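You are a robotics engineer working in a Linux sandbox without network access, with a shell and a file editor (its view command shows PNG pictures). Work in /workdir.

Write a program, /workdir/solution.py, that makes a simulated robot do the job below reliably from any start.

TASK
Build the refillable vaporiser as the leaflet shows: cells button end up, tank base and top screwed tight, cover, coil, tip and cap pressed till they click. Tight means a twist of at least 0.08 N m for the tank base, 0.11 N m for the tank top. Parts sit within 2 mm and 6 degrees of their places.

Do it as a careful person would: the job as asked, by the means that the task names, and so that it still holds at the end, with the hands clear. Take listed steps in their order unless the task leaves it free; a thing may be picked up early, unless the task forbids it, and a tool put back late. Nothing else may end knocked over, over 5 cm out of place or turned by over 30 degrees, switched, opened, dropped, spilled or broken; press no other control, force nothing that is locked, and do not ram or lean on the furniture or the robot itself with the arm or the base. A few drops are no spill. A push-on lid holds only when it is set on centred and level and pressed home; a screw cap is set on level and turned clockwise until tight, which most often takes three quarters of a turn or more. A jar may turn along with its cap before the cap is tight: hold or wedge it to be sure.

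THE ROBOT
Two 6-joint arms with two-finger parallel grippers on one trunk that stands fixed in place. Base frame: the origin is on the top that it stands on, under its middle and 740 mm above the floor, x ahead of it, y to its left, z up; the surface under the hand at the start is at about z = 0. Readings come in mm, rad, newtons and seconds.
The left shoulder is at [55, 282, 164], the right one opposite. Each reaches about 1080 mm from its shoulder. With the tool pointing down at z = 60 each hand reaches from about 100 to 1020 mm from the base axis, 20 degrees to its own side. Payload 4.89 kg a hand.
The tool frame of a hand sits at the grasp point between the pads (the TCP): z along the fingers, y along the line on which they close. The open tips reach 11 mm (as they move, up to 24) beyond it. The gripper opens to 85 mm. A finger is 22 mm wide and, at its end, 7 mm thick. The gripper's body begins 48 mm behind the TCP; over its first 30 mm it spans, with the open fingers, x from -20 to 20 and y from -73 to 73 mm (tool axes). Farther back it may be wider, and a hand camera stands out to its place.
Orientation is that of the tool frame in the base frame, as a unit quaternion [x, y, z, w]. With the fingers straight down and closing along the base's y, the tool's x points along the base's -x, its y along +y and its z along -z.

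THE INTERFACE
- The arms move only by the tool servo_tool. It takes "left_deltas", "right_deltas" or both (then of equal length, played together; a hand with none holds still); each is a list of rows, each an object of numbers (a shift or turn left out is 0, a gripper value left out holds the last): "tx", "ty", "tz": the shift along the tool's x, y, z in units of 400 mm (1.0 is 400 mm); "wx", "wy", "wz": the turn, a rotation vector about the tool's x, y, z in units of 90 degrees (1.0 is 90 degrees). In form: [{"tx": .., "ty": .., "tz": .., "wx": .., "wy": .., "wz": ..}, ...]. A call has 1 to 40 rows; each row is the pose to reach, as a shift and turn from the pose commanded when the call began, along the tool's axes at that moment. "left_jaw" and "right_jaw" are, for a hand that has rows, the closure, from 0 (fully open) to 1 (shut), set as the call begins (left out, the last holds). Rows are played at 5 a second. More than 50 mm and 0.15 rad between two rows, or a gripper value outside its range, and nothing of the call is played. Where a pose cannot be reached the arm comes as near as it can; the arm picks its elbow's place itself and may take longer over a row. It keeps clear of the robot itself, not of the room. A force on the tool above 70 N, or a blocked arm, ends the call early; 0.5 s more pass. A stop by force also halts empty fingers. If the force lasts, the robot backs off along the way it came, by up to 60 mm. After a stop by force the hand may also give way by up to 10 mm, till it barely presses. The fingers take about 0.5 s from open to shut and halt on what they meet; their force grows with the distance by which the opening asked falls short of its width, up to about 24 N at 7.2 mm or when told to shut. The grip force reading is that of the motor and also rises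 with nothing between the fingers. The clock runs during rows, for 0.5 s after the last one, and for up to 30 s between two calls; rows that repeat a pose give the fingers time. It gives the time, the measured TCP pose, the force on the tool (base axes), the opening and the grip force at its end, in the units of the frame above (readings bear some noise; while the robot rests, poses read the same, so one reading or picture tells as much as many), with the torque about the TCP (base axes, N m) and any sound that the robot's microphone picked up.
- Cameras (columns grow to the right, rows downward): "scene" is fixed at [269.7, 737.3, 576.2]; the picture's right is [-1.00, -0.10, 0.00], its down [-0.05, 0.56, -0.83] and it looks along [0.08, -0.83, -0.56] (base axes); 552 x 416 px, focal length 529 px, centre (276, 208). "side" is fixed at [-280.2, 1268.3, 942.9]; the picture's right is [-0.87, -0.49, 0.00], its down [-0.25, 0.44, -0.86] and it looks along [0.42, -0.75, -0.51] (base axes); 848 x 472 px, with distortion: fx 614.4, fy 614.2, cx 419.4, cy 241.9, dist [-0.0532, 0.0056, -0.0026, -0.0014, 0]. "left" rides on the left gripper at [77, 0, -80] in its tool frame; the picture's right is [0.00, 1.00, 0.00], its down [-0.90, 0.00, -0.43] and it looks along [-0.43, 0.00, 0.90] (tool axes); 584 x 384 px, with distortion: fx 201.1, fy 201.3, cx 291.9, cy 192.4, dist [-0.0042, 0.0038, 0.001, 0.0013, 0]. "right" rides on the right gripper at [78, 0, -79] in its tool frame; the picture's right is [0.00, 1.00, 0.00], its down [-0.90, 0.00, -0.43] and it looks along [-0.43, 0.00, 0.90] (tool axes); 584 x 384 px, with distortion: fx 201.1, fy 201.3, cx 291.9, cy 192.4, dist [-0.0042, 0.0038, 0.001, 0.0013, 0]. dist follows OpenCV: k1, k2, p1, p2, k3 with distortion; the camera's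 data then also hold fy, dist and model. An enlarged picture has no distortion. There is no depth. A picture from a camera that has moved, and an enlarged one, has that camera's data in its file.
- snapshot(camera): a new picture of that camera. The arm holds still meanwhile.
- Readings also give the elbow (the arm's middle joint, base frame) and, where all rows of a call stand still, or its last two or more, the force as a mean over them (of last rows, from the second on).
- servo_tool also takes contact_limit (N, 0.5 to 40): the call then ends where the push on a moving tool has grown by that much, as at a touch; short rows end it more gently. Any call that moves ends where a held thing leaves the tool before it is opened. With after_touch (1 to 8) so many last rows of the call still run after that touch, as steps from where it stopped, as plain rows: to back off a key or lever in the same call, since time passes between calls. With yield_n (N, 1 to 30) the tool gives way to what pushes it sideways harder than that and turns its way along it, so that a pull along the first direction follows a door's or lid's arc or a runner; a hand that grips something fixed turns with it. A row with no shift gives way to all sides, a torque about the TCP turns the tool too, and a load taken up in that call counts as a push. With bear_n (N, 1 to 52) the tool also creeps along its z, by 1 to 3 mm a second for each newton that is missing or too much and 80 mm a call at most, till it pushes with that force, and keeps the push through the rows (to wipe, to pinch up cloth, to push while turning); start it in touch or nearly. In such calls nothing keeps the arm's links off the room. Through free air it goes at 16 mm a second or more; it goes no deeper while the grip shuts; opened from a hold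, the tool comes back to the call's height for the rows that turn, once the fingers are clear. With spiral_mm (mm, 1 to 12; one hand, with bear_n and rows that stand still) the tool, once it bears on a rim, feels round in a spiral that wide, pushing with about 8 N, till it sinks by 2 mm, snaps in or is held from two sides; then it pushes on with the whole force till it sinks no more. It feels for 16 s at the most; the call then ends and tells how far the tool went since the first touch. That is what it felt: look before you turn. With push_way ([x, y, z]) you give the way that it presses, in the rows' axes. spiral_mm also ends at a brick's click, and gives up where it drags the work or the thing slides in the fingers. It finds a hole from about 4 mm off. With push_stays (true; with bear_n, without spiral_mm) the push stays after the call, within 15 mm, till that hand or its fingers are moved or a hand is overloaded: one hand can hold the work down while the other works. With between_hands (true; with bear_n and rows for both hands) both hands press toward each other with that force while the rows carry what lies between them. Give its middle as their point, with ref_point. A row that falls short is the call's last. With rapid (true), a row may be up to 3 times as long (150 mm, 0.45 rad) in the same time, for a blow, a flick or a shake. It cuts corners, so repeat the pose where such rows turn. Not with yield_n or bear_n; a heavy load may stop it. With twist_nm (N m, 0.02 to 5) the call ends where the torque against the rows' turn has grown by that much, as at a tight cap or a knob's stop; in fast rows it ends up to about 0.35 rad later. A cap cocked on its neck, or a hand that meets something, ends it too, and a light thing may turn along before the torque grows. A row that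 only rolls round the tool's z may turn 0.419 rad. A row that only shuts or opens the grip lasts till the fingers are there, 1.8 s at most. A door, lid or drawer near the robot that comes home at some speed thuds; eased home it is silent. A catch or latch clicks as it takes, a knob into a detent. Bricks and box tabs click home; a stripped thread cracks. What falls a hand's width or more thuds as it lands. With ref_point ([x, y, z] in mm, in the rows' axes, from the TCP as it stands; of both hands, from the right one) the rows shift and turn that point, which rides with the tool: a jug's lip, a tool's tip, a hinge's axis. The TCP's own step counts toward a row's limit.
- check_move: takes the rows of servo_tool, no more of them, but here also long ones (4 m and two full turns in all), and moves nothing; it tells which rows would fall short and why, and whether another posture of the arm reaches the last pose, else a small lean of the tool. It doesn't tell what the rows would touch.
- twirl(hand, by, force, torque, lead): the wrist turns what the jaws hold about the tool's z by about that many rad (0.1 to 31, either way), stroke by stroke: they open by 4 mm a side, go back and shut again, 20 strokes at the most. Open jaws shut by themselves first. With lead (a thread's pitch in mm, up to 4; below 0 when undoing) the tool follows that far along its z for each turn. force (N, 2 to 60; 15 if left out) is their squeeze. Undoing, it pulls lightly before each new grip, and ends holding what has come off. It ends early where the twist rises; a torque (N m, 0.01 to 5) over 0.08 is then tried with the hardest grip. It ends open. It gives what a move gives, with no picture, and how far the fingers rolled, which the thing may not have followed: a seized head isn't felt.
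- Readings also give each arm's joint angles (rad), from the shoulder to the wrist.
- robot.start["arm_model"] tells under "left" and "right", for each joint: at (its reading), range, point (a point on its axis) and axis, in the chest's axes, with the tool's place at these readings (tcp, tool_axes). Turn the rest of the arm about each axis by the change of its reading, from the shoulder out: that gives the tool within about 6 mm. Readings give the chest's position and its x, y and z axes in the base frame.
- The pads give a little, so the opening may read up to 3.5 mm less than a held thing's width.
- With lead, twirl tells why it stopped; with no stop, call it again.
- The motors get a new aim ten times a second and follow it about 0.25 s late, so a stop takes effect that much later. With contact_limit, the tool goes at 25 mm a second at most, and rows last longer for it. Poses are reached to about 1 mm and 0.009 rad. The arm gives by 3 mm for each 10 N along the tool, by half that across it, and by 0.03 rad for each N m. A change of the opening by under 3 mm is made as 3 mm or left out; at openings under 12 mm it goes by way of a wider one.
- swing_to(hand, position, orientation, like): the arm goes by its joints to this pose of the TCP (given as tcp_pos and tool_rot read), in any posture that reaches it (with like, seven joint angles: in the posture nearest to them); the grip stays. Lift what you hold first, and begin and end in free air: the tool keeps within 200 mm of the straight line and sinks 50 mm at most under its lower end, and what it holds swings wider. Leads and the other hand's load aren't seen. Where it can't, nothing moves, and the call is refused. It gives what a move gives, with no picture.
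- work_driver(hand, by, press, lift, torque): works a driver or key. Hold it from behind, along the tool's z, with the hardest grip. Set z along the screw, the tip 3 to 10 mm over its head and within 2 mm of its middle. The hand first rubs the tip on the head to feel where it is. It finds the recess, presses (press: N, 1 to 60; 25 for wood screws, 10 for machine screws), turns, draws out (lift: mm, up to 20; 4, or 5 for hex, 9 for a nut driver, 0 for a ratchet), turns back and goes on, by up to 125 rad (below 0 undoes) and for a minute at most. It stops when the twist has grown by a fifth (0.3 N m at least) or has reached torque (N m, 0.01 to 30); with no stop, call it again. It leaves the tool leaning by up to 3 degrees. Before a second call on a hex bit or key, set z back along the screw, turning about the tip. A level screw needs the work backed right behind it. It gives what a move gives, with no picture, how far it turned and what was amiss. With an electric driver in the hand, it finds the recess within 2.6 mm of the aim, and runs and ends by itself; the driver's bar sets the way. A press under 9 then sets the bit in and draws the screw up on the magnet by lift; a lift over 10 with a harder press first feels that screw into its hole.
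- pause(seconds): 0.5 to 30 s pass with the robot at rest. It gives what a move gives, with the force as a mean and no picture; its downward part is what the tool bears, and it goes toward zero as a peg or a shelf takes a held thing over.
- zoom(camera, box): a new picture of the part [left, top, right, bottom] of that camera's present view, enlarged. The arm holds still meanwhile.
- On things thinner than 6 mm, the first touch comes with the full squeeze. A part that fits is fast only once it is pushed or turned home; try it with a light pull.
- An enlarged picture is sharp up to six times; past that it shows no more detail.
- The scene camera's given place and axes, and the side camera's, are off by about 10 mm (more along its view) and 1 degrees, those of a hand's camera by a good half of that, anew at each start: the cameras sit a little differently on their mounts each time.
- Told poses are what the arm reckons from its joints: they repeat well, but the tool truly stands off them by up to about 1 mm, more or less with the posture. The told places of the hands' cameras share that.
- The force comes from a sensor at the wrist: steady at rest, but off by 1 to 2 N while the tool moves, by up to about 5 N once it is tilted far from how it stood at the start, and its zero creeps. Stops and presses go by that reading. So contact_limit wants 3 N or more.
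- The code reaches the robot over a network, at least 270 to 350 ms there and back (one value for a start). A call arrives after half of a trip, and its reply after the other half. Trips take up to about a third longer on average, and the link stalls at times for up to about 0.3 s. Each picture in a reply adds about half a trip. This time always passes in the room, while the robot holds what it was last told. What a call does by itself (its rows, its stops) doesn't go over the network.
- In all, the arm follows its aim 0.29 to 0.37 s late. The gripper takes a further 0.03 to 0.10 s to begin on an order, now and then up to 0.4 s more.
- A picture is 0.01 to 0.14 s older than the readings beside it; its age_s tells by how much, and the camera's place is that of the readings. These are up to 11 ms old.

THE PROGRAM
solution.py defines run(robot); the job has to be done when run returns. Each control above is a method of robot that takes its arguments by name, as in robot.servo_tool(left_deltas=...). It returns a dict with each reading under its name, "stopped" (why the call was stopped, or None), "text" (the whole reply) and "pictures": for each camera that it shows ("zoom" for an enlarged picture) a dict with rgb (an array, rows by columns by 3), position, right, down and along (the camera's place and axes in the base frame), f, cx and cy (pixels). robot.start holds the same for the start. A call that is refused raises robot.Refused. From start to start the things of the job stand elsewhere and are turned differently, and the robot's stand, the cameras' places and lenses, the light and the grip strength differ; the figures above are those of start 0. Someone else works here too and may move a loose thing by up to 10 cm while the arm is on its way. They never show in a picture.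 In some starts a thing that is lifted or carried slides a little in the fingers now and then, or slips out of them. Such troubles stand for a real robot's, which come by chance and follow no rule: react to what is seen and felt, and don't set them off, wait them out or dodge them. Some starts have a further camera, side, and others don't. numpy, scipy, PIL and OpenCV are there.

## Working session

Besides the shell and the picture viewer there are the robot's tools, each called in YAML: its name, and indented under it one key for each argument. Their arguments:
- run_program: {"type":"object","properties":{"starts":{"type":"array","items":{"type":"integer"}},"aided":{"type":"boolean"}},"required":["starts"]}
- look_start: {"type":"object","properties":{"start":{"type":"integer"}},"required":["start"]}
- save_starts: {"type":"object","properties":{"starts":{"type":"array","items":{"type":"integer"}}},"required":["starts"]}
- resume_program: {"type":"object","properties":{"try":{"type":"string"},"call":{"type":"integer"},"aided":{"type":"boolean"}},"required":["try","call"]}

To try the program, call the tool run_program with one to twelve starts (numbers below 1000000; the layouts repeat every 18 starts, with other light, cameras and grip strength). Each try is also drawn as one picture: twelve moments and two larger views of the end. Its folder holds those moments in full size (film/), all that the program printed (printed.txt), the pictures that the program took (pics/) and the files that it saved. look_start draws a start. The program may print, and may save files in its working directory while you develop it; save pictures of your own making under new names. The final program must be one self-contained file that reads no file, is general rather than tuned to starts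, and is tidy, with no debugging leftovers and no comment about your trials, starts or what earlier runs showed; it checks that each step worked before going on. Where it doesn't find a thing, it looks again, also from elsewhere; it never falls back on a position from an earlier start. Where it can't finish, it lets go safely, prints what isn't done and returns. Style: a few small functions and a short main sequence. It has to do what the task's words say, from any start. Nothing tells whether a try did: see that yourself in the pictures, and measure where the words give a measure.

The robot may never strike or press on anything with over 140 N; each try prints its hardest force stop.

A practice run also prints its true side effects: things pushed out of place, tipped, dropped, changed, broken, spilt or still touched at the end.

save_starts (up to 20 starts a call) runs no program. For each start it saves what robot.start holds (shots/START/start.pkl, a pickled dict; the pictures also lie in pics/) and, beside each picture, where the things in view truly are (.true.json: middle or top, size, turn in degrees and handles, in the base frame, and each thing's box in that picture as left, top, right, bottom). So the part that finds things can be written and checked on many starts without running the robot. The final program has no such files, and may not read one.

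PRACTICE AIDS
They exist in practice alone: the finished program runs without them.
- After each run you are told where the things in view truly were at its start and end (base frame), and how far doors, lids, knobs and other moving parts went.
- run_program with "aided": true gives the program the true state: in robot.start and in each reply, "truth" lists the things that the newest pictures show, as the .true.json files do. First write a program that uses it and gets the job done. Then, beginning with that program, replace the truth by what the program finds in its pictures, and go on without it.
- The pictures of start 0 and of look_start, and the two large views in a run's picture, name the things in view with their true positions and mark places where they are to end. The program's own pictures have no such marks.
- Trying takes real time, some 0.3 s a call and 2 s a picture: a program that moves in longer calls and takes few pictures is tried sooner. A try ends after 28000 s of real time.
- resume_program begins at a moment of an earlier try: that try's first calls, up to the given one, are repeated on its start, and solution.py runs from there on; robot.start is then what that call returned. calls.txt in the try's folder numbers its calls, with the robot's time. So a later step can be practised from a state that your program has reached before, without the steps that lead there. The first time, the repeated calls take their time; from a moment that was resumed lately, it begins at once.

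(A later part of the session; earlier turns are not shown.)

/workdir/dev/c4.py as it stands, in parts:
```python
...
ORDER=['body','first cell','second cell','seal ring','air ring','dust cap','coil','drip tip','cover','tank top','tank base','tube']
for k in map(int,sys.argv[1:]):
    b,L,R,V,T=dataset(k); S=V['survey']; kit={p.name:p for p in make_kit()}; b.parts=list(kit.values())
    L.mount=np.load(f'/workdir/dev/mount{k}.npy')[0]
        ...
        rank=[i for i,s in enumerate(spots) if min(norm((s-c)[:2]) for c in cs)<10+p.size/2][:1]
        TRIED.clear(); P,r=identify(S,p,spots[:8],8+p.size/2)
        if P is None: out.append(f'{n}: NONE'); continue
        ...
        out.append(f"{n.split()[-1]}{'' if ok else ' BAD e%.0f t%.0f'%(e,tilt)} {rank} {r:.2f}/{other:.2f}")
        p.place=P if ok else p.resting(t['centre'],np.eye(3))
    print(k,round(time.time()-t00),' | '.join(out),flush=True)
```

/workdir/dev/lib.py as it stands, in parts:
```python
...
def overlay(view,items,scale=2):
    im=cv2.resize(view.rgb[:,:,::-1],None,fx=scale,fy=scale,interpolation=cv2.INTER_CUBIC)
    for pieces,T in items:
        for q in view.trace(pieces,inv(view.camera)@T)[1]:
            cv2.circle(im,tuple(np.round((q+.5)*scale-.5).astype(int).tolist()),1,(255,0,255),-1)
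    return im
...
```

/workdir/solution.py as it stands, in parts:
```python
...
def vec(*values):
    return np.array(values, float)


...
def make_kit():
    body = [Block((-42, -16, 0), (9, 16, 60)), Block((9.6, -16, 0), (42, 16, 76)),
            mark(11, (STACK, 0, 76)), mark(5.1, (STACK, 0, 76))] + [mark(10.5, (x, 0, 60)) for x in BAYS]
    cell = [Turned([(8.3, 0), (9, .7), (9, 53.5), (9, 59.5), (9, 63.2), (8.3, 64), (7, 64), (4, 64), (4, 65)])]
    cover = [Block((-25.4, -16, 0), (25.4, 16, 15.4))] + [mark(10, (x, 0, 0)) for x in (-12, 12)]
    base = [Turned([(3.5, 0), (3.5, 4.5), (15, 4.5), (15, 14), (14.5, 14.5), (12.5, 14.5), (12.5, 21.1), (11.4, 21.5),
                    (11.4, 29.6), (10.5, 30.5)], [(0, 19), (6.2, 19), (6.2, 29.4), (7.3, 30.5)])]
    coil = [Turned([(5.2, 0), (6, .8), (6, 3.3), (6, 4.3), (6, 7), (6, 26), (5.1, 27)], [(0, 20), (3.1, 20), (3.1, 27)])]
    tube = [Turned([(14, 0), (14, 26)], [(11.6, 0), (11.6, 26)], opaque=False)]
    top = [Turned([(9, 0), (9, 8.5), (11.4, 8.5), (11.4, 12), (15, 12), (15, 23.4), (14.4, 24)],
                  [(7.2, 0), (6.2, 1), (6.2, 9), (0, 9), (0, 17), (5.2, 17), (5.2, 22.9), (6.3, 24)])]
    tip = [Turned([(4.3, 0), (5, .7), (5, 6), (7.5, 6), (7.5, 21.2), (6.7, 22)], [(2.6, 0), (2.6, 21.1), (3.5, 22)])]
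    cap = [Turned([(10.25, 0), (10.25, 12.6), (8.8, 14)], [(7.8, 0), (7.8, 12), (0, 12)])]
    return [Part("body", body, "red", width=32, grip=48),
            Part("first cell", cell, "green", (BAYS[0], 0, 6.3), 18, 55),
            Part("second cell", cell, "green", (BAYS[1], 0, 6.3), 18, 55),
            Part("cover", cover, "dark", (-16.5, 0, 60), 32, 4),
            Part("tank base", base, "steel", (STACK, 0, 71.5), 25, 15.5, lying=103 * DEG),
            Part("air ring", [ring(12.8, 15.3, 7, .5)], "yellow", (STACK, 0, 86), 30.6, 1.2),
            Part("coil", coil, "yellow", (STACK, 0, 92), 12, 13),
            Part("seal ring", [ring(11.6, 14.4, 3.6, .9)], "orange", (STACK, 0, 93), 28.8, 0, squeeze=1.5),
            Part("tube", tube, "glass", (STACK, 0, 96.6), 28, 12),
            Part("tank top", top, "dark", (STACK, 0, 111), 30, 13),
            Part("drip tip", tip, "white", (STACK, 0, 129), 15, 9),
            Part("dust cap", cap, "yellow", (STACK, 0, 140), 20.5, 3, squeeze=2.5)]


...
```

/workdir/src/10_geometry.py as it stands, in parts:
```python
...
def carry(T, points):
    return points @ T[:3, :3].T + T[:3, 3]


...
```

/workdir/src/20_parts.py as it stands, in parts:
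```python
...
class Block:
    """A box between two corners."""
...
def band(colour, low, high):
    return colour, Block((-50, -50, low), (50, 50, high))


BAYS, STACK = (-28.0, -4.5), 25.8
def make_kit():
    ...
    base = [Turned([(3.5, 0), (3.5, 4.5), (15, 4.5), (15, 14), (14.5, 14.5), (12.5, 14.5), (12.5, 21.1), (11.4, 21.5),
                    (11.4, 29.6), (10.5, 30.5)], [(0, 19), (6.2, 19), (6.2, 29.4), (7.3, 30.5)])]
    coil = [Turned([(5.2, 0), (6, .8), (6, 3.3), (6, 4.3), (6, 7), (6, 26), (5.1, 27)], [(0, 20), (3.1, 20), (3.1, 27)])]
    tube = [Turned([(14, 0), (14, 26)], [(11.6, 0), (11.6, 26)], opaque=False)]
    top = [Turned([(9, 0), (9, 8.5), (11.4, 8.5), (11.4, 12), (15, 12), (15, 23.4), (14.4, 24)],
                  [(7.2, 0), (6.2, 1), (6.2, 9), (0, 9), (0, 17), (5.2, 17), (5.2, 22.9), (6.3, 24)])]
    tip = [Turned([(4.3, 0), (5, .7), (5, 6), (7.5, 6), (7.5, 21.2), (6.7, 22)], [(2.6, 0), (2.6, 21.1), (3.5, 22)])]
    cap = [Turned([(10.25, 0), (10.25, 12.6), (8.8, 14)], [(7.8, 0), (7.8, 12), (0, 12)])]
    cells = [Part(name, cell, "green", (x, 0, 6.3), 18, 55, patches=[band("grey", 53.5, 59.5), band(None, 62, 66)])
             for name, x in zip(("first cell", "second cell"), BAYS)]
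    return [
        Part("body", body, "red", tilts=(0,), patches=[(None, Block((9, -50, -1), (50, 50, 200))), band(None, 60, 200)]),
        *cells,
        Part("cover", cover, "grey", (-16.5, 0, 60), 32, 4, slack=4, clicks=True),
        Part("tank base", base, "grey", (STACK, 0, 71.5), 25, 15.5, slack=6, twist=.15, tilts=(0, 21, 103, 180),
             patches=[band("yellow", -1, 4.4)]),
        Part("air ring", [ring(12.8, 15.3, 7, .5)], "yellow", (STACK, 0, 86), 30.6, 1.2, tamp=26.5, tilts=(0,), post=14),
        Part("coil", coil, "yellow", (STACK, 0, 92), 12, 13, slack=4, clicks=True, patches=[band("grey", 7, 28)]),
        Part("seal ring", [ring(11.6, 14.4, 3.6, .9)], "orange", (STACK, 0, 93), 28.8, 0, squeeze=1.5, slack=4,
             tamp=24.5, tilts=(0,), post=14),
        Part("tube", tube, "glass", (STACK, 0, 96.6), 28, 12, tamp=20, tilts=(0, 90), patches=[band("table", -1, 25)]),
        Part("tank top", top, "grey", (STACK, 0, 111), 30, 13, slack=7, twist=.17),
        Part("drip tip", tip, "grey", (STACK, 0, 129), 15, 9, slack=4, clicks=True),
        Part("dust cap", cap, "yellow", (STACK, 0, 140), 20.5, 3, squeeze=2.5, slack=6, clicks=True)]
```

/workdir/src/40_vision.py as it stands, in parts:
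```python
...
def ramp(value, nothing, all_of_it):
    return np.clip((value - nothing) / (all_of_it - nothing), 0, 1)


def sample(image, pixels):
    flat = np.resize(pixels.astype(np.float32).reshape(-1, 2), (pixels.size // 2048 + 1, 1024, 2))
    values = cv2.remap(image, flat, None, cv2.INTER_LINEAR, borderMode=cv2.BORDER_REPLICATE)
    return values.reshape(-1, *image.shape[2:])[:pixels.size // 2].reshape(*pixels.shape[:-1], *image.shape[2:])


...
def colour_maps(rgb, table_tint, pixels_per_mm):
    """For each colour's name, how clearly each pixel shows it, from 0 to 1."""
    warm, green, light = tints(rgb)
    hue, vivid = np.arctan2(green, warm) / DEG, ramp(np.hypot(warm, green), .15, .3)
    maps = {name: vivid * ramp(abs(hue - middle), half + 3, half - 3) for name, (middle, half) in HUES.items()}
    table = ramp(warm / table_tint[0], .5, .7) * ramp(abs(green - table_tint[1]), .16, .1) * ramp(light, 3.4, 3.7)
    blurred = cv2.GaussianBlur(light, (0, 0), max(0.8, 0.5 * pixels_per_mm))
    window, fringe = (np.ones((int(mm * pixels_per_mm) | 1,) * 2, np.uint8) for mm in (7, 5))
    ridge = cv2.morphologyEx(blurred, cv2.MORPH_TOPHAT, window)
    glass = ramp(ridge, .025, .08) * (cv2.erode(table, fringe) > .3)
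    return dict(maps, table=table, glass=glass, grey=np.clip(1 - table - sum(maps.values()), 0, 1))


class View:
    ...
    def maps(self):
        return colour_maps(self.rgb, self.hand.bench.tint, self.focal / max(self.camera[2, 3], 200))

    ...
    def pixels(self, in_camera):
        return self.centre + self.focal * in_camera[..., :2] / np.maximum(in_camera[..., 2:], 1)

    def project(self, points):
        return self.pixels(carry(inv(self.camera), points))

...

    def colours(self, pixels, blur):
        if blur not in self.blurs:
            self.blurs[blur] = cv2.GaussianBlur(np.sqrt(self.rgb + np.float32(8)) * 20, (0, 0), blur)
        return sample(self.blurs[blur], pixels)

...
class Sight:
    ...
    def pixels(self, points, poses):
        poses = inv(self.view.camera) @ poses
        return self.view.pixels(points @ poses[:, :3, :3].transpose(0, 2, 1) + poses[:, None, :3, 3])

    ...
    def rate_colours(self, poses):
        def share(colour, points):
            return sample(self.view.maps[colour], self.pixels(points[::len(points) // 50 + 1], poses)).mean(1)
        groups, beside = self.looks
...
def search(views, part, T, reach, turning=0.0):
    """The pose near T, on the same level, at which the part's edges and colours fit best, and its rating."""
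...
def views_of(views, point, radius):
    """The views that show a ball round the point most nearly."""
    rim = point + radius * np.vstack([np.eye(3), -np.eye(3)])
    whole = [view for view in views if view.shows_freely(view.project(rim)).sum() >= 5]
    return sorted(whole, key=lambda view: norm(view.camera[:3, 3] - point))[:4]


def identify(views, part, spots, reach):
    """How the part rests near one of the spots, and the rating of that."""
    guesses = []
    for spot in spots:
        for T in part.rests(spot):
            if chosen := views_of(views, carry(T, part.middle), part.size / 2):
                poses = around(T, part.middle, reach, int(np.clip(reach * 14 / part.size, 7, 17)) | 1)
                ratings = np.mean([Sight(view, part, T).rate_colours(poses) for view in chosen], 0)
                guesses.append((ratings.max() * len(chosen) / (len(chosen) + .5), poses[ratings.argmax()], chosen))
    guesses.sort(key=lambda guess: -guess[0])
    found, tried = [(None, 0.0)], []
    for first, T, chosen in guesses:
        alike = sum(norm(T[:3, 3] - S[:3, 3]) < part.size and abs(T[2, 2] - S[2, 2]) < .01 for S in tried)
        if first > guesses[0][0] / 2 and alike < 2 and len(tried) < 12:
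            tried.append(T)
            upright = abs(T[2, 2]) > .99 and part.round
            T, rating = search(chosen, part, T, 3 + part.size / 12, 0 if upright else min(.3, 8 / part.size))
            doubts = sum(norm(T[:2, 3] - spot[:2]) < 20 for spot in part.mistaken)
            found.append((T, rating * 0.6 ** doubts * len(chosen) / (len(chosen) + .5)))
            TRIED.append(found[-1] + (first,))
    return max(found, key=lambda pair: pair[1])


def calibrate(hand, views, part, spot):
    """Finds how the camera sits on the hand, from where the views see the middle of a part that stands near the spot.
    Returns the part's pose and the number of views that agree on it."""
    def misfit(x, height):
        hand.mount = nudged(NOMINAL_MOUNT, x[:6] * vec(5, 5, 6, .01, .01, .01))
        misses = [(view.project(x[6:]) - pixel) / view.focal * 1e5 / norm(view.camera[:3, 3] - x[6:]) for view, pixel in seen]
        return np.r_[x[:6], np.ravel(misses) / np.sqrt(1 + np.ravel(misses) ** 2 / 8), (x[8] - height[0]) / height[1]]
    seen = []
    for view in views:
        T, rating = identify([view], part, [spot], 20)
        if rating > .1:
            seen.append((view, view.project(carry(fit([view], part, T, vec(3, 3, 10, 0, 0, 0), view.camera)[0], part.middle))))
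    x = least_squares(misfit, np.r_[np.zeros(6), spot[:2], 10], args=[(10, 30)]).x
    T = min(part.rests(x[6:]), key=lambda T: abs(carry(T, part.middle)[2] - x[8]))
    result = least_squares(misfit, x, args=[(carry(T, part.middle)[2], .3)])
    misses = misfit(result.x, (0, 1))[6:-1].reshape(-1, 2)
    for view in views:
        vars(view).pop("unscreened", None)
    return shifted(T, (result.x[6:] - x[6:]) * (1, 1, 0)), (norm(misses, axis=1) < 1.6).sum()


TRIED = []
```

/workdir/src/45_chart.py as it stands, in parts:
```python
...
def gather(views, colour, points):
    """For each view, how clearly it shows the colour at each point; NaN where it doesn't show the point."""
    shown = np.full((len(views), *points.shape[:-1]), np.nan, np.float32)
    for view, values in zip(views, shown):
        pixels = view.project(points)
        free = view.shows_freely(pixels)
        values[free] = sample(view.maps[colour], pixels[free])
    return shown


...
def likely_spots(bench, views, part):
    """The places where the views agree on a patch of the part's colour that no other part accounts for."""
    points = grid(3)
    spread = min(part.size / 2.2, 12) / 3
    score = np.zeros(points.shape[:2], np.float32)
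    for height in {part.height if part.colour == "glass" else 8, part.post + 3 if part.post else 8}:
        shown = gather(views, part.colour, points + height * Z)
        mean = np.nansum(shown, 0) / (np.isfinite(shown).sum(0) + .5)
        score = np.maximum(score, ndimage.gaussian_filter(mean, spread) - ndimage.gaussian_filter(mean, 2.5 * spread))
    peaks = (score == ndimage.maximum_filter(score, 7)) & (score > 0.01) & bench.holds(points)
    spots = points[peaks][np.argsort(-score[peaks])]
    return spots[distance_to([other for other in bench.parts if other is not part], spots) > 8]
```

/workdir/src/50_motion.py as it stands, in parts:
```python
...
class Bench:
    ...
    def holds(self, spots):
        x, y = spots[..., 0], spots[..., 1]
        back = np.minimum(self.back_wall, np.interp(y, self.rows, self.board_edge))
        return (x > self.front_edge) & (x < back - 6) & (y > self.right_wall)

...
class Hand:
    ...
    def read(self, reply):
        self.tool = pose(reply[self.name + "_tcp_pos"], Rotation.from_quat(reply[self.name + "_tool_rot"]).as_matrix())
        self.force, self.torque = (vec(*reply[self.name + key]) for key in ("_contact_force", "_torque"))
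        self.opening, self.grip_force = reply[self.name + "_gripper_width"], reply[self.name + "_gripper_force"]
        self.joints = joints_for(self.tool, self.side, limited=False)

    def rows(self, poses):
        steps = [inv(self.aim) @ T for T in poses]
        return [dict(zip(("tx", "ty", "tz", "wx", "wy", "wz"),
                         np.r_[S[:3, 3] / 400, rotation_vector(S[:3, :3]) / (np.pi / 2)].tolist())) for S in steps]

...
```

```bash
cd /workdir; python - <<'E'
s=open('src/40_vision.py').read()
a=s.index('    guesses.sort('); b=s.index('def calibrate')
s=s[:a]+'''    guesses.sort(key=lambda guess: -guess[0])
    found, tried, axis = [(None, 0.0)], [], 2 if part.round else 0
    for first, T, chosen in guesses:
        alike = any(norm(T[:3, 3] - S[:3, 3]) < part.size and T[:3, axis] @ S[:3, axis] > .7 for S in tried)
        if first > guesses[0][0] / 2.5 and not alike and len(tried) < 24:
            tried.append(T)
            upright = abs(T[2, 2]) > .99 and part.round
            T, rating = search(chosen, part, T, 3 + part.size / 12, 0 if upright else min(.3, 10 / part.size))
            doubts = sum(norm(T[:2, 3] - spot[:2]) < 20 for spot in part.mistaken) + 0.3 * (T[2, 2] < -.9)
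            found.append((T, rating * 0.6 ** doubts * len(chosen) / (len(chosen) + .5)))
            TRIED.append(found[-1] + (first,))
    return max(found, key=lambda pair: pair[1])


'''+s[b:]
open('src/40_vision.py','w').write(s)
s=open('dev/c4.py').read()
s=s.replace("spots[:8]","spots[:16]").replace("        p.place=P if ok","""        if not ok:
            for c,Q in ((vec(*t['centre']),None),(carry(P,p.middle),P)):
                row=[]
                for v in views_of(S,c,p.size/2):
                    im=overlay(v,[] if Q is None else [(p.pieces,Q)],2); row.append(cv2.getRectSubPix(im,(160,160),tuple(v.project(c)*2+.5)))
                rows.append(np.hstack(row+[np.zeros((160,160,3),np.uint8)]*(4-len(row))))
        p.place=P if ok""").replace("for k in map","rows=[]\nfor k in map")
s+="if rows: cv2.imwrite(f'/workdir/pics/m{sys.argv[1]}.png',np.vstack([np.hstack(rows[i:i+2]) for i in range(0,len(rows),2)]))\n"
open('dev/c4.py','w').write(s)
E
python dev/c4.py 0 1 2 3 4 5 6 7 8 > /tmp/a & python dev/c4.py 9 10 11 12 13 14 15 16 17 > /tmp/b; wait; cat /tmp/a /tmp/b
```

```text
0 32 body [0] 0.42/0.23 | cell [0] 0.31/0.10 | cell [0] 0.19/0.06 | ring [0] 0.31/0.16 | ring [4] 0.42/0.17 | cap [0] 0.57/0.19 | coil [2] 0.18/0.11 | tip [0] 0.32/0.23 | cover BAD e125 t0 [0] 0.27/0.27 | top BAD e243 t0 [6] 0.35/0.35 | base BAD e2 t21 [4] 0.34/0.15 | tube [0] 0.21/0.08
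1 30 body [0] 0.34/0.33 | cell [0] 0.32/0.15 | cell [0] 0.28/0.15 | ring [0] 0.47/0.18 | ring [4] 0.41/0.17 | cap [0] 0.52/0.19 | coil [2] 0.23/0.12 | tip [0] 0.40/0.23 | cover [0] 0.48/0.30 | top [7] 0.39/0.37 | base BAD e2 t21 [0] 0.35/0.15 | tube [0] 0.31/0.08
2 30 body [0] 0.48/0.18 | cell [0] 0.31/0.12 | cell [0] 0.30/0.12 | ring [0] 0.48/0.18 | ring [4] 0.40/0.16 | cap [0] 0.57/0.19 | coil [2] 0.17/0.12 | tip [0] 0.38/0.26 | cover [0] 0.49/0.27 | top BAD e222 t0 [12] 0.20/0.20 | base BAD e1 t21 [0] 0.24/0.15 | tube [0] 0.23/0.09
3 35 body [0] 0.40/0.25 | cell [0] 0.34/0.14 | cell [0] 0.26/0.10 | ring [0] 0.35/0.14 | ring [4] 0.37/0.15 | cap [0] 0.70/0.17 | coil [3] 0.21/0.11 | tip [0] 0.38/0.21 | cover [0] 0.52/0.35 | top [10] 0.36/0.28 | base BAD e2 t21 [5] 0.23/0.12 | tube [1] 0.37/0.13
4 33 body [0] 0.42/0.18 | cell [0] 0.31/0.11 | cell [0] 0.27/0.11 | ring [0] 0.51/0.22 | ring [4] 0.28/0.12 | cap [0] 0.56/0.23 | coil BAD e137 t90 [2] 0.16/0.16 | tip [0] 0.43/0.26 | cover [0] 0.43/0.34 | top [9] 0.32/0.18 | base BAD e2 t21 [6] 0.22/0.16 | tube [0] 0.31/0.08
5 37 body [0] 0.39/0.18 | cell [0] 0.33/0.17 | cell BAD e32 t90 [0] 0.17/0.17 | ring [0] 0.50/0.18 | ring [3] 0.52/0.14 | cap [0] 0.50/0.20 | coil [3] 0.23/0.17 | tip [0] 0.44/0.21 | cover [0] 0.32/0.31 | top [6] 0.38/0.20 | base BAD e3 t21 [6] 0.24/0.14 | tube [0] 0.39/0.10
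6 38 body [0] 0.57/0.29 | cell [0] 0.43/0.13 | cell [0] 0.39/0.13 | ring [0] 0.53/0.00 | ring [4] 0.52/0.17 | cap [0] 0.59/0.17 | coil [2] 0.20/0.18 | tip [0] 0.42/0.16 | cover [0] 0.47/0.34 | top [5] 0.50/0.16 | base BAD e358 t21 [13] 0.30/0.30 | tube [0] 0.36/0.17
7 40 body [0] 0.45/0.25 | cell [0] 0.37/0.08 | cell BAD e1 t180 [0] 0.21/0.00 | ring [0] 0.57/0.18 | ring [3] 0.42/0.19 | cap [0] 0.59/0.21 | coil [3] 0.22/0.11 | tip [0] 0.45/0.26 | cover [0] 0.46/0.29 | top [10] 0.37/0.23 | base BAD e1 t21 [6] 0.26/0.15 | tube [0] 0.42/0.12
8 34 body [0] 0.39/0.31 | cell [0] 0.33/0.08 | cell [0] 0.30/0.11 | ring [0] 0.60/0.19 | ring [4] 0.50/0.18 | cap [0] 0.67/0.17 | coil [3] 0.20/0.15 | tip [0] 0.32/0.22 | cover [0] 0.58/0.27 | top [2] 0.43/0.33 | base [5] 0.39/0.14 | tube [0] 0.34/0.11
9 29 body [0] 0.50/0.17 | cell [0] 0.40/0.22 | cell [0] 0.37/0.11 | ring [0] 0.57/0.20 | ring [4] 0.49/0.17 | cap [0] 0.66/0.17 | coil [2] 0.21/0.16 | tip [0] 0.37/0.25 | cover [0] 0.48/0.30 | top [6] 0.37/0.21 | base BAD e2 t21 [7] 0.22/0.14 | tube [0] 0.22/0.08
10 33 body [0] 0.24/0.16 | cell [0] 0.40/0.15 | cell [0] 0.30/0.13 | ring [0] 0.55/0.19 | ring [2] 0.44/0.17 | cap [0] 0.66/0.16 | coil [1] 0.19/0.07 | tip [0] 0.30/0.21 | cover BAD e133 t0 [0] 0.25/0.25 | top BAD e180 t0 [7] 0.30/0.30 | base BAD e1 t21 [8] 0.29/0.14 | tube [0] 0.17/0.06
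11 32 body [0] 0.42/0.23 | cell [0] 0.34/0.12 | cell [0] 0.21/0.09 | ring [0] 0.22/0.13 | ring [3] 0.41/0.16 | cap [0] 0.66/0.19 | coil [2] 0.24/0.18 | tip [0] 0.35/0.22 | cover BAD e270 t0 [0] 0.31/0.31 | top BAD e279 t0 [0] 0.46/0.46 | base [10] 0.38/0.19 | tube [0] 0.26/0.09
12 38 body [0] 0.38/0.27 | cell [0] 0.37/0.14 | cell [0] 0.36/0.13 | ring [0] 0.45/0.00 | ring [3] 0.48/0.16 | cap [0] 0.48/0.20 | coil [3] 0.20/0.16 | tip [0] 0.33/0.23 | cover [0] 0.41/0.26 | top [4] 0.35/0.27 | base [7] 0.37/0.16 | tube [1] 0.21/0.10
13 33 body BAD e32 t0 [0] 0.20/0.20 | cell [0] 0.33/0.11 | cell [0] 0.32/0.11 | ring [0] 0.58/0.20 | ring [6] 0.48/0.14 | cap [0] 0.61/0.20 | coil BAD e634 t90 [3] 0.25/0.25 | tip [0] 0.37/0.20 | cover BAD e91 t0 [0] 0.32/0.32 | top [7] 0.38/0.17 | base [11] 0.21/0.18 | tube [0] 0.31/0.12
14 35 body BAD e6 t0 [] 0.21/0.16 | cell [0] 0.42/0.12 | cell [0] 0.26/0.09 | ring [0] 0.64/0.00 | ring [5] 0.47/0.14 | cap [0] 0.66/0.19 | coil BAD e503 t90 [] 0.27/0.27 | tip [0] 0.46/0.26 | cover [0] 0.47/0.27 | top [7] 0.38/0.33 | base BAD e1 t21 [7] 0.31/0.15 | tube [0] 0.25/0.08
15 39 body [0] 0.48/0.24 | cell [0] 0.46/0.10 | cell BAD e1 t180 [0] 0.25/0.08 | ring [0] 0.54/0.00 | ring [3] 0.44/0.21 | cap [0] 0.63/0.20 | coil [2] 0.20/0.16 | tip [0] 0.45/0.19 | cover [0] 0.52/0.23 | top [6] 0.42/0.23 | base BAD e1 t21 [9] 0.25/0.15 | tube [1] 0.30/0.20
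16 42 body [0] 0.39/0.21 | cell [0] 0.36/0.12 | cell [0] 0.30/0.12 | ring [0] 0.59/0.24 | ring [3] 0.54/0.19 | cap [2] 0.50/0.21 | coil [3] 0.18/0.16 | tip [0] 0.42/0.21 | cover [0] 0.50/0.25 | top [5] 0.40/0.19 | base BAD e3 t21 [7] 0.19/0.16 | tube [0] 0.30/0.17
17 34 body [0] 0.52/0.22 | cell [0] 0.46/0.14 | cell [0] 0.40/0.05 | ring [0] 0.62/0.19 | ring [2] 0.46/0.17 | cap [0] 0.67/0.18 | coil [1] 0.27/0.11 | tip [0] 0.38/0.20 | cover [0] 0.47/0.38 | top [6] 0.41/0.29 | base [7] 0.37/0.15 | tube [0] 0.27/0.08
```

```bash
cd /workdir; python - <<'E'
s=open('src/40_vision.py').read()
s=s.replace("alike = any(norm(T[:3, 3] - S[:3, 3]) < part.size and T[:3, axis] @ S[:3, axis] > .7 for S in tried)",
"alike = any(norm((T - S)[:2, 3]) < part.size / 2 and abs(T - S)[2].max() < .01 and T[:3, axis] @ S[:3, axis] > .9\n                    for S in tried)")
s=s.replace("len(tried) < 24","len(tried) < 40").replace("0.3 * (T[2, 2] < -.9)","0.3 * (T[2, 2] < .99)")
open('src/40_vision.py','w').write(s)
E
python dev/c4.py 0 2 4 5 6 7 > /tmp/a & python dev/c4.py 10 11 13 14 15 16 > /tmp/b; wait; cat /tmp/a /tmp/b; python -c "
import cv2,numpy as np
cv2.imwrite('/workdir/pics/m.png',np.vstack([cv2.imread(f'/workdir/pics/m{k}.png') for k in (0,10)]))"
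```

```text
0 35 body [0] 0.42/0.24 | cell [0] 0.31/0.09 | cell [0] 0.19/0.05 | ring [0] 0.31/0.16 | ring [4] 0.42/0.17 | cap [0] 0.57/0.17 | coil [2] 0.16/0.09 | tip [0] 0.27/0.20 | cover [0] 0.48/0.28 | top BAD e243 t0 [6] 0.35/0.35 | base [4] 0.42/0.15 | tube [0] 0.21/0.07
2 39 body [0] 0.48/0.18 | cell [0] 0.31/0.10 | cell [0] 0.30/0.10 | ring [0] 0.48/0.18 | ring [4] 0.40/0.16 | cap [0] 0.57/0.18 | coil [2] 0.15/0.13 | tip [0] 0.33/0.22 | cover [0] 0.49/0.35 | top BAD e222 t0 [12] 0.20/0.20 | base [0] 0.29/0.15 | tube [0] 0.23/0.07
4 47 body [0] 0.42/0.18 | cell [0] 0.31/0.10 | cell [0] 0.27/0.10 | ring [0] 0.51/0.22 | ring [4] 0.28/0.14 | cap [0] 0.56/0.23 | coil [2] 0.14/0.14 | tip [0] 0.37/0.22 | cover [0] 0.44/0.34 | top [9] 0.32/0.18 | base [6] 0.24/0.14 | tube [0] 0.31/0.08
5 51 body [0] 0.39/0.18 | cell [0] 0.33/0.15 | cell BAD e32 t90 [0] 0.15/0.15 | ring [0] 0.50/0.18 | ring [3] 0.52/0.14 | cap [0] 0.50/0.20 | coil [3] 0.20/0.15 | tip [0] 0.38/0.18 | cover [0] 0.34/0.31 | top [6] 0.38/0.20 | base [6] 0.25/0.12 | tube [0] 0.39/0.09
6 50 body [0] 0.57/0.29 | cell [0] 0.43/0.11 | cell [0] 0.39/0.11 | ring [0] 0.53/0.00 | ring [4] 0.52/0.17 | cap [0] 0.59/0.17 | coil [2] 0.17/0.16 | tip [0] 0.36/0.16 | cover [0] 0.48/0.34 | top [5] 0.50/0.16 | base BAD e357 t0 [13] 0.29/0.29 | tube [0] 0.36/0.15
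7 53 body [0] 0.45/0.30 | cell [0] 0.37/0.07 | cell BAD e1 t180 [0] 0.21/0.00 | ring [0] 0.57/0.18 | ring [3] 0.42/0.19 | cap [0] 0.59/0.21 | coil [3] 0.19/0.09 | tip [0] 0.39/0.23 | cover [0] 0.46/0.32 | top [10] 0.37/0.23 | base [6] 0.28/0.14 | tube [0] 0.42/0.10
10 37 body BAD e33 t0 [0] 0.30/0.30 | cell [0] 0.40/0.13 | cell [0] 0.30/0.11 | ring [0] 0.55/0.19 | ring [2] 0.44/0.17 | cap [0] 0.66/0.15 | coil [1] 0.16/0.06 | tip [0] 0.26/0.18 | cover [0] 0.35/0.25 | top BAD e180 t0 [7] 0.30/0.30 | base [8] 0.36/0.14 | tube [0] 0.17/0.06
11 40 body [0] 0.42/0.25 | cell [0] 0.34/0.10 | cell [0] 0.21/0.07 | ring [0] 0.22/0.13 | ring [3] 0.41/0.16 | cap [0] 0.66/0.19 | coil [2] 0.21/0.17 | tip [0] 0.34/0.19 | cover BAD e270 t0 [0] 0.31/0.31 | top BAD e279 t0 [0] 0.46/0.46 | base [10] 0.38/0.16 | tube [0] 0.26/0.07
13 46 body [0] 0.38/0.16 | cell [0] 0.33/0.13 | cell [0] 0.32/0.10 | ring [0] 0.58/0.20 | ring [6] 0.48/0.14 | cap [0] 0.61/0.20 | coil BAD e631 t90 [3] 0.22/0.22 | tip [0] 0.32/0.17 | cover [0] 0.46/0.32 | top [7] 0.38/0.17 | base [11] 0.21/0.15 | tube [0] 0.31/0.10
14 47 body [] 0.37/0.16 | cell [0] 0.42/0.10 | cell [0] 0.26/0.08 | ring [0] 0.64/0.00 | ring [5] 0.47/0.14 | cap [0] 0.66/0.19 | coil BAD e503 t90 [] 0.24/0.24 | tip [0] 0.39/0.22 | cover [0] 0.47/0.27 | top [7] 0.38/0.33 | base [7] 0.41/0.13 | tube [0] 0.25/0.08
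15 51 body [0] 0.48/0.25 | cell [0] 0.46/0.09 | cell BAD e1 t180 [0] 0.25/0.09 | ring [0] 0.54/0.00 | ring [3] 0.44/0.21 | cap [0] 0.63/0.20 | coil [2] 0.17/0.13 | tip [0] 0.39/0.16 | cover [0] 0.59/0.32 | top [6] 0.42/0.23 | base [9] 0.30/0.13 | tube [1] 0.30/0.17
16 55 body [0] 0.39/0.21 | cell [0] 0.36/0.11 | cell [0] 0.30/0.11 | ring [0] 0.59/0.24 | ring [3] 0.54/0.19 | cap [2] 0.50/0.21 | coil [3] 0.16/0.15 | tip [0] 0.36/0.18 | cover [0] 0.50/0.28 | top [5] 0.40/0.19 | base [7] 0.24/0.13 | tube [0] 0.30/0.14
```

View /workdir/pics/m.png

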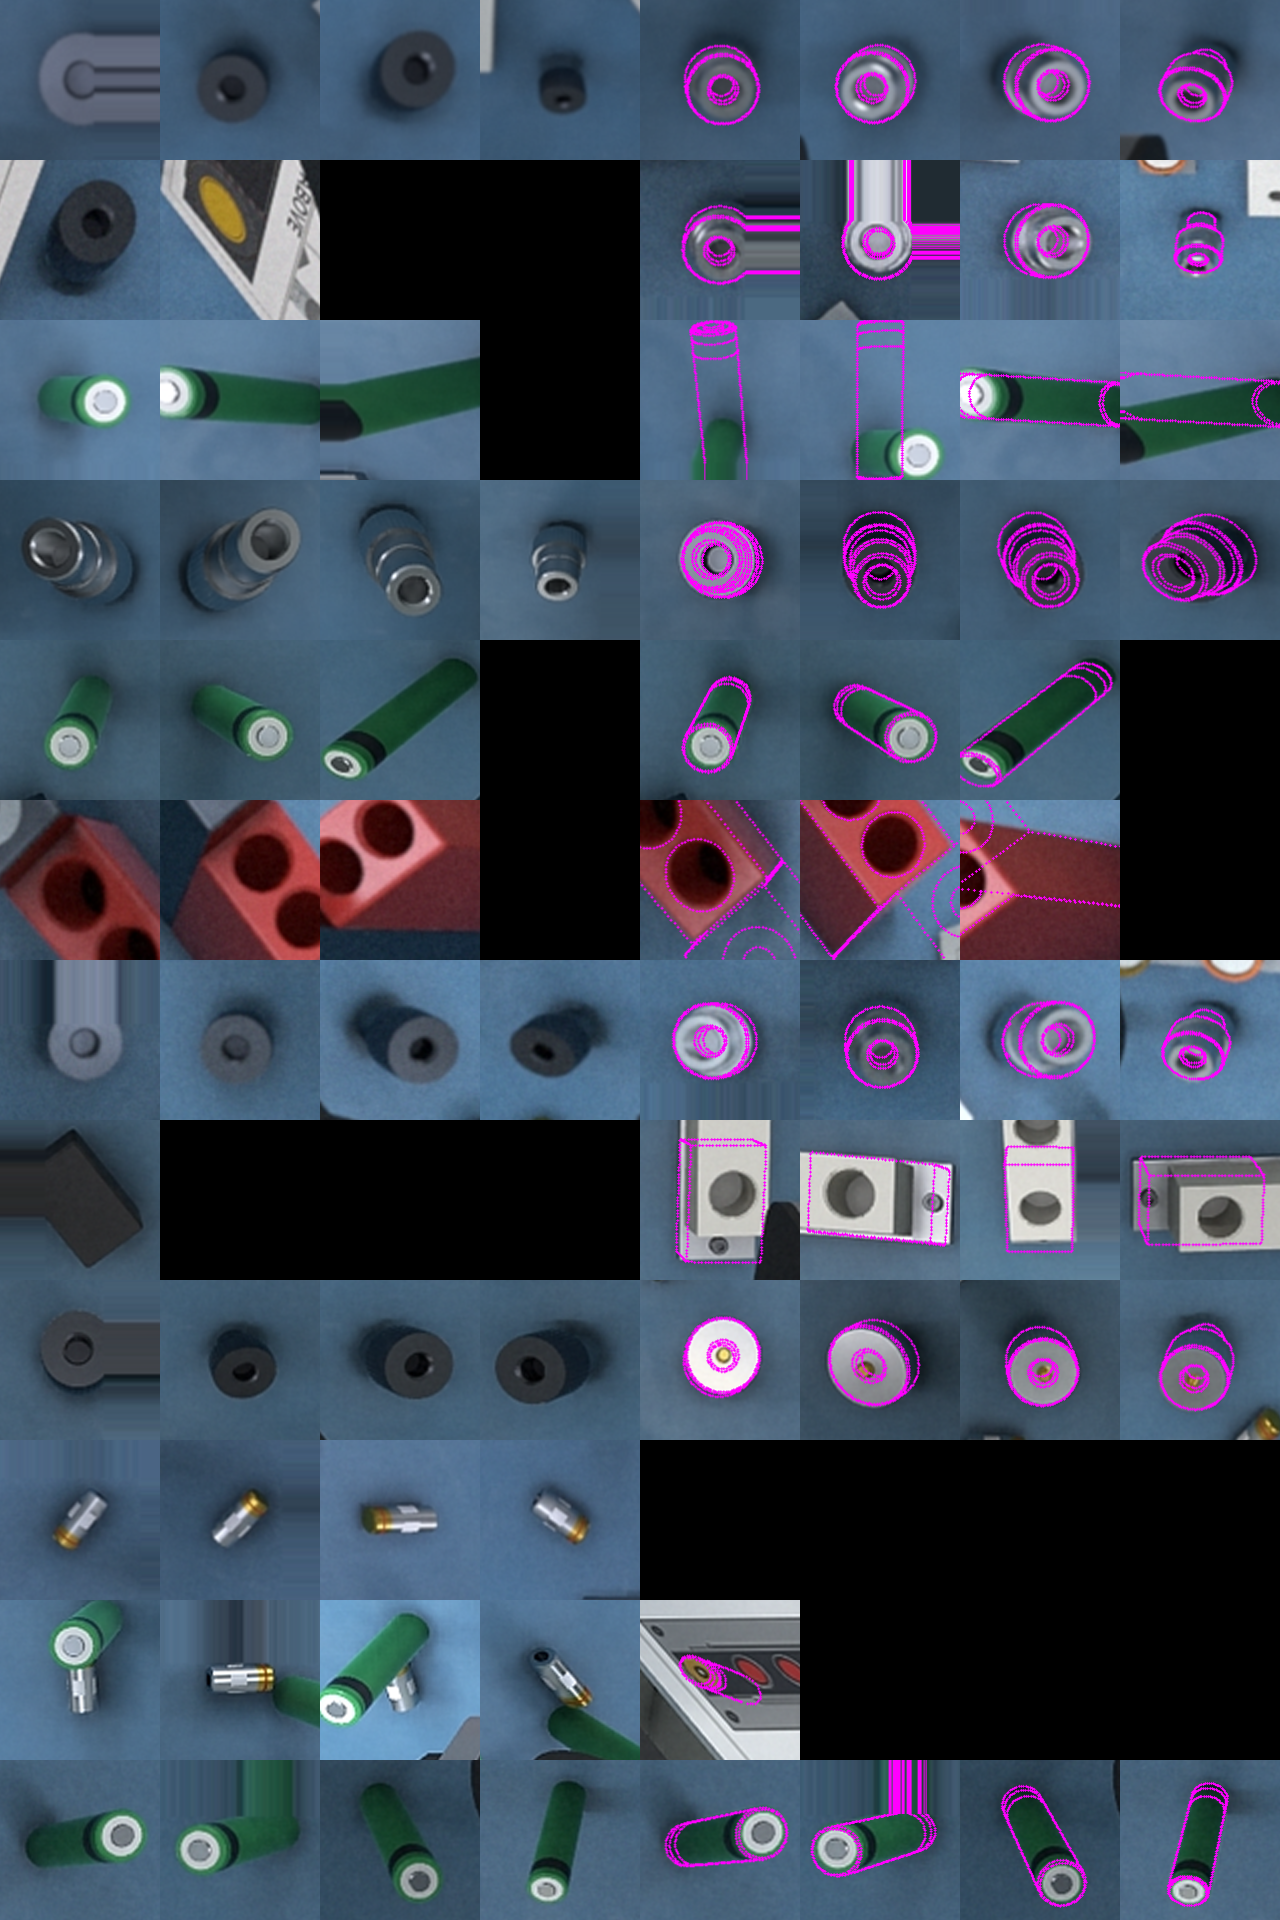

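```bash
cd /workdir; python - <<'E'
s=open('src/40_vision.py').read()
s=s.replace('''    return dict(maps, table=table, glass=glass, grey=np.clip(1 - table - sum(maps.values()), 0, 1))
''','''    grey = np.clip(1 - table - sum(maps.values()), 0, 1)
    lighter = light - np.percentile(light[table >= min(table.max(), .9)], 70)
    dark = np.maximum(grey * ramp(lighter, .3, .1), ramp(lighter, -.6, -.9) * (1 - maps["green"]) * (1 - maps["red"]))
    maps.update(table=table, glass=glass, grey=grey, dark=dark)
    return {name: np.uint8(255 * values) for name, values in maps.items()}
''')
s=s.replace('''    def colours(self, pixels, blur):''','''    def share(self, colour, pixels):
        return sample(self.maps[colour], pixels) / np.float32(255)

    def colours(self, pixels, blur):''')
s=s.replace("return sample(self.view.maps[colour], self.pixels(points[::len(points) // 50 + 1], poses)).mean(1)","return self.view.share(colour, self.pixels(points[::len(points) // 50 + 1], poses)).mean(1)")
s=s.replace("len(chosen) / (len(chosen) + .5)","len(chosen) / (len(chosen) + .7)").replace("0.3 * (T[2, 2] < .99)","0.4 * (T[2, 2] < .99)")
open('src/40_vision.py','w').write(s)
s=open('src/45_chart.py').read()
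s=s.replace("sample(view.maps[colour], pixels[free])","view.share(colour, pixels[free])")
s=s.replace("& bench.holds(points)\n","& bench.holds(points) & (points[..., 1] < 470)\n")
open('src/45_chart.py','w').write(s)
s=open('src/20_parts.py').read()
s=s.replace('band("grey", 53.5, 59.5)','band("dark", 53.5, 59.5)')
s=s.replace('patches=[(None, Block((9, -50, -1), (50, 50, 200))), band(None, 60, 200)]','patches=[("dark", Block((9, -50, -1), (50, 50, 60))), band(None, 60, 200)]')
s=s.replace('cover, "grey"','cover, "dark"').replace('top, "grey"','top, "dark"')
s=s.replace('coil, "yellow", (STACK, 0, 92), 12, 13, slack=4, clicks=True, patches=[band("grey", 7, 28)]','coil, "grey", (STACK, 0, 92), 12, 13, slack=4, clicks=True, patches=[band("yellow", -1, 7)]')
open('src/20_parts.py','w').write(s)
E
python -m cProfile -s tottime dev/c4.py 0 | head -30
```

```text
0 50 body [0] 0.43/0.10 | cell [0] 0.41/0.07 | cell [0] 0.22/0.05 | ring [0] 0.30/0.15 | ring [2] 0.40/0.17 | cap [0] 0.54/0.16 | coil [1] 0.14/0.07 | tip [0] 0.25/0.18 | cover [0] 0.46/0.20 | top [0] 0.34/0.24 | base [4] 0.41/0.15 | tube [0] 0.20/0.06
         13461658 function calls (13443912 primitive calls) in 52.030 seconds

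   Ordered by: internal time

   ncalls  tottime  percall  cumtime  percall filename:lineno(function)
   294658    7.859    0.000    7.859    0.000 {method 'reduce' of 'numpy.ufunc' objects}
    14591    6.113    0.000    8.154    0.001 <string>:93(contains)
     9254    5.532    0.001   20.847    0.002 <string>:215(looks)
    95514    4.987    0.000    4.987    0.000 <string>:427(pixels)
   103625    3.311    0.000    3.311    0.000 {remap}
    29360    2.799    0.000    7.038    0.000 <string>:485(pixels)
    29210    1.949    0.000    1.949    0.000 {built-in method numpy._core._multiarray_umath.interp}
    10807    1.830    0.000    4.331    0.000 <string>:128(contains)
   103625    1.612    0.000    2.048    0.000 fromnumeric.py:1533(resize)
    81443    1.401    0.000    1.401    0.000 <string>:50(carry)
    67251    1.009    0.000    3.206    0.000 <string>:433(shows)
   112985    0.696    0.000    1.502    0.000 _linalg.py:557(inv)
   132155    0.497    0.000    3.103    0.000 _linalg.py:2623(norm)
    25067    0.407    0.000    1.266    0.000 numeric.py:1556(cross)
   103625    0.399    0.000    6.128    0.000 <string>:369(sample)
     9657    0.387    0.000    4.986    0.001 <string>:495(<genexpr>)
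    40334    0.382    0.000    0.574    0.000 function_base.py:26(linspace)
     1061    0.355    0.000    2.979    0.003 <string>:150(outline)
   311384    0.322    0.000    0.322    0.000 {method 'astype' of 'numpy.ndarray' objects}
   150547    0.304    0.000    0.471    0.000 numeric.py:1420(normalize_axis_tuple)
    64032    0.297    0.000    4.638    0.000 <string>:436(shows_freely)
    75273    0.214    0.000    0.782    0.000 numeric.py:1482(moveaxis)
   491974    0.214    0.000    0.214    0.000 {method 'reshape' of 'numpy.ndarray' objects}
    18515    0.214    0.000    0.969    0.000 _morphology.py:216(_binary_erosion)
```

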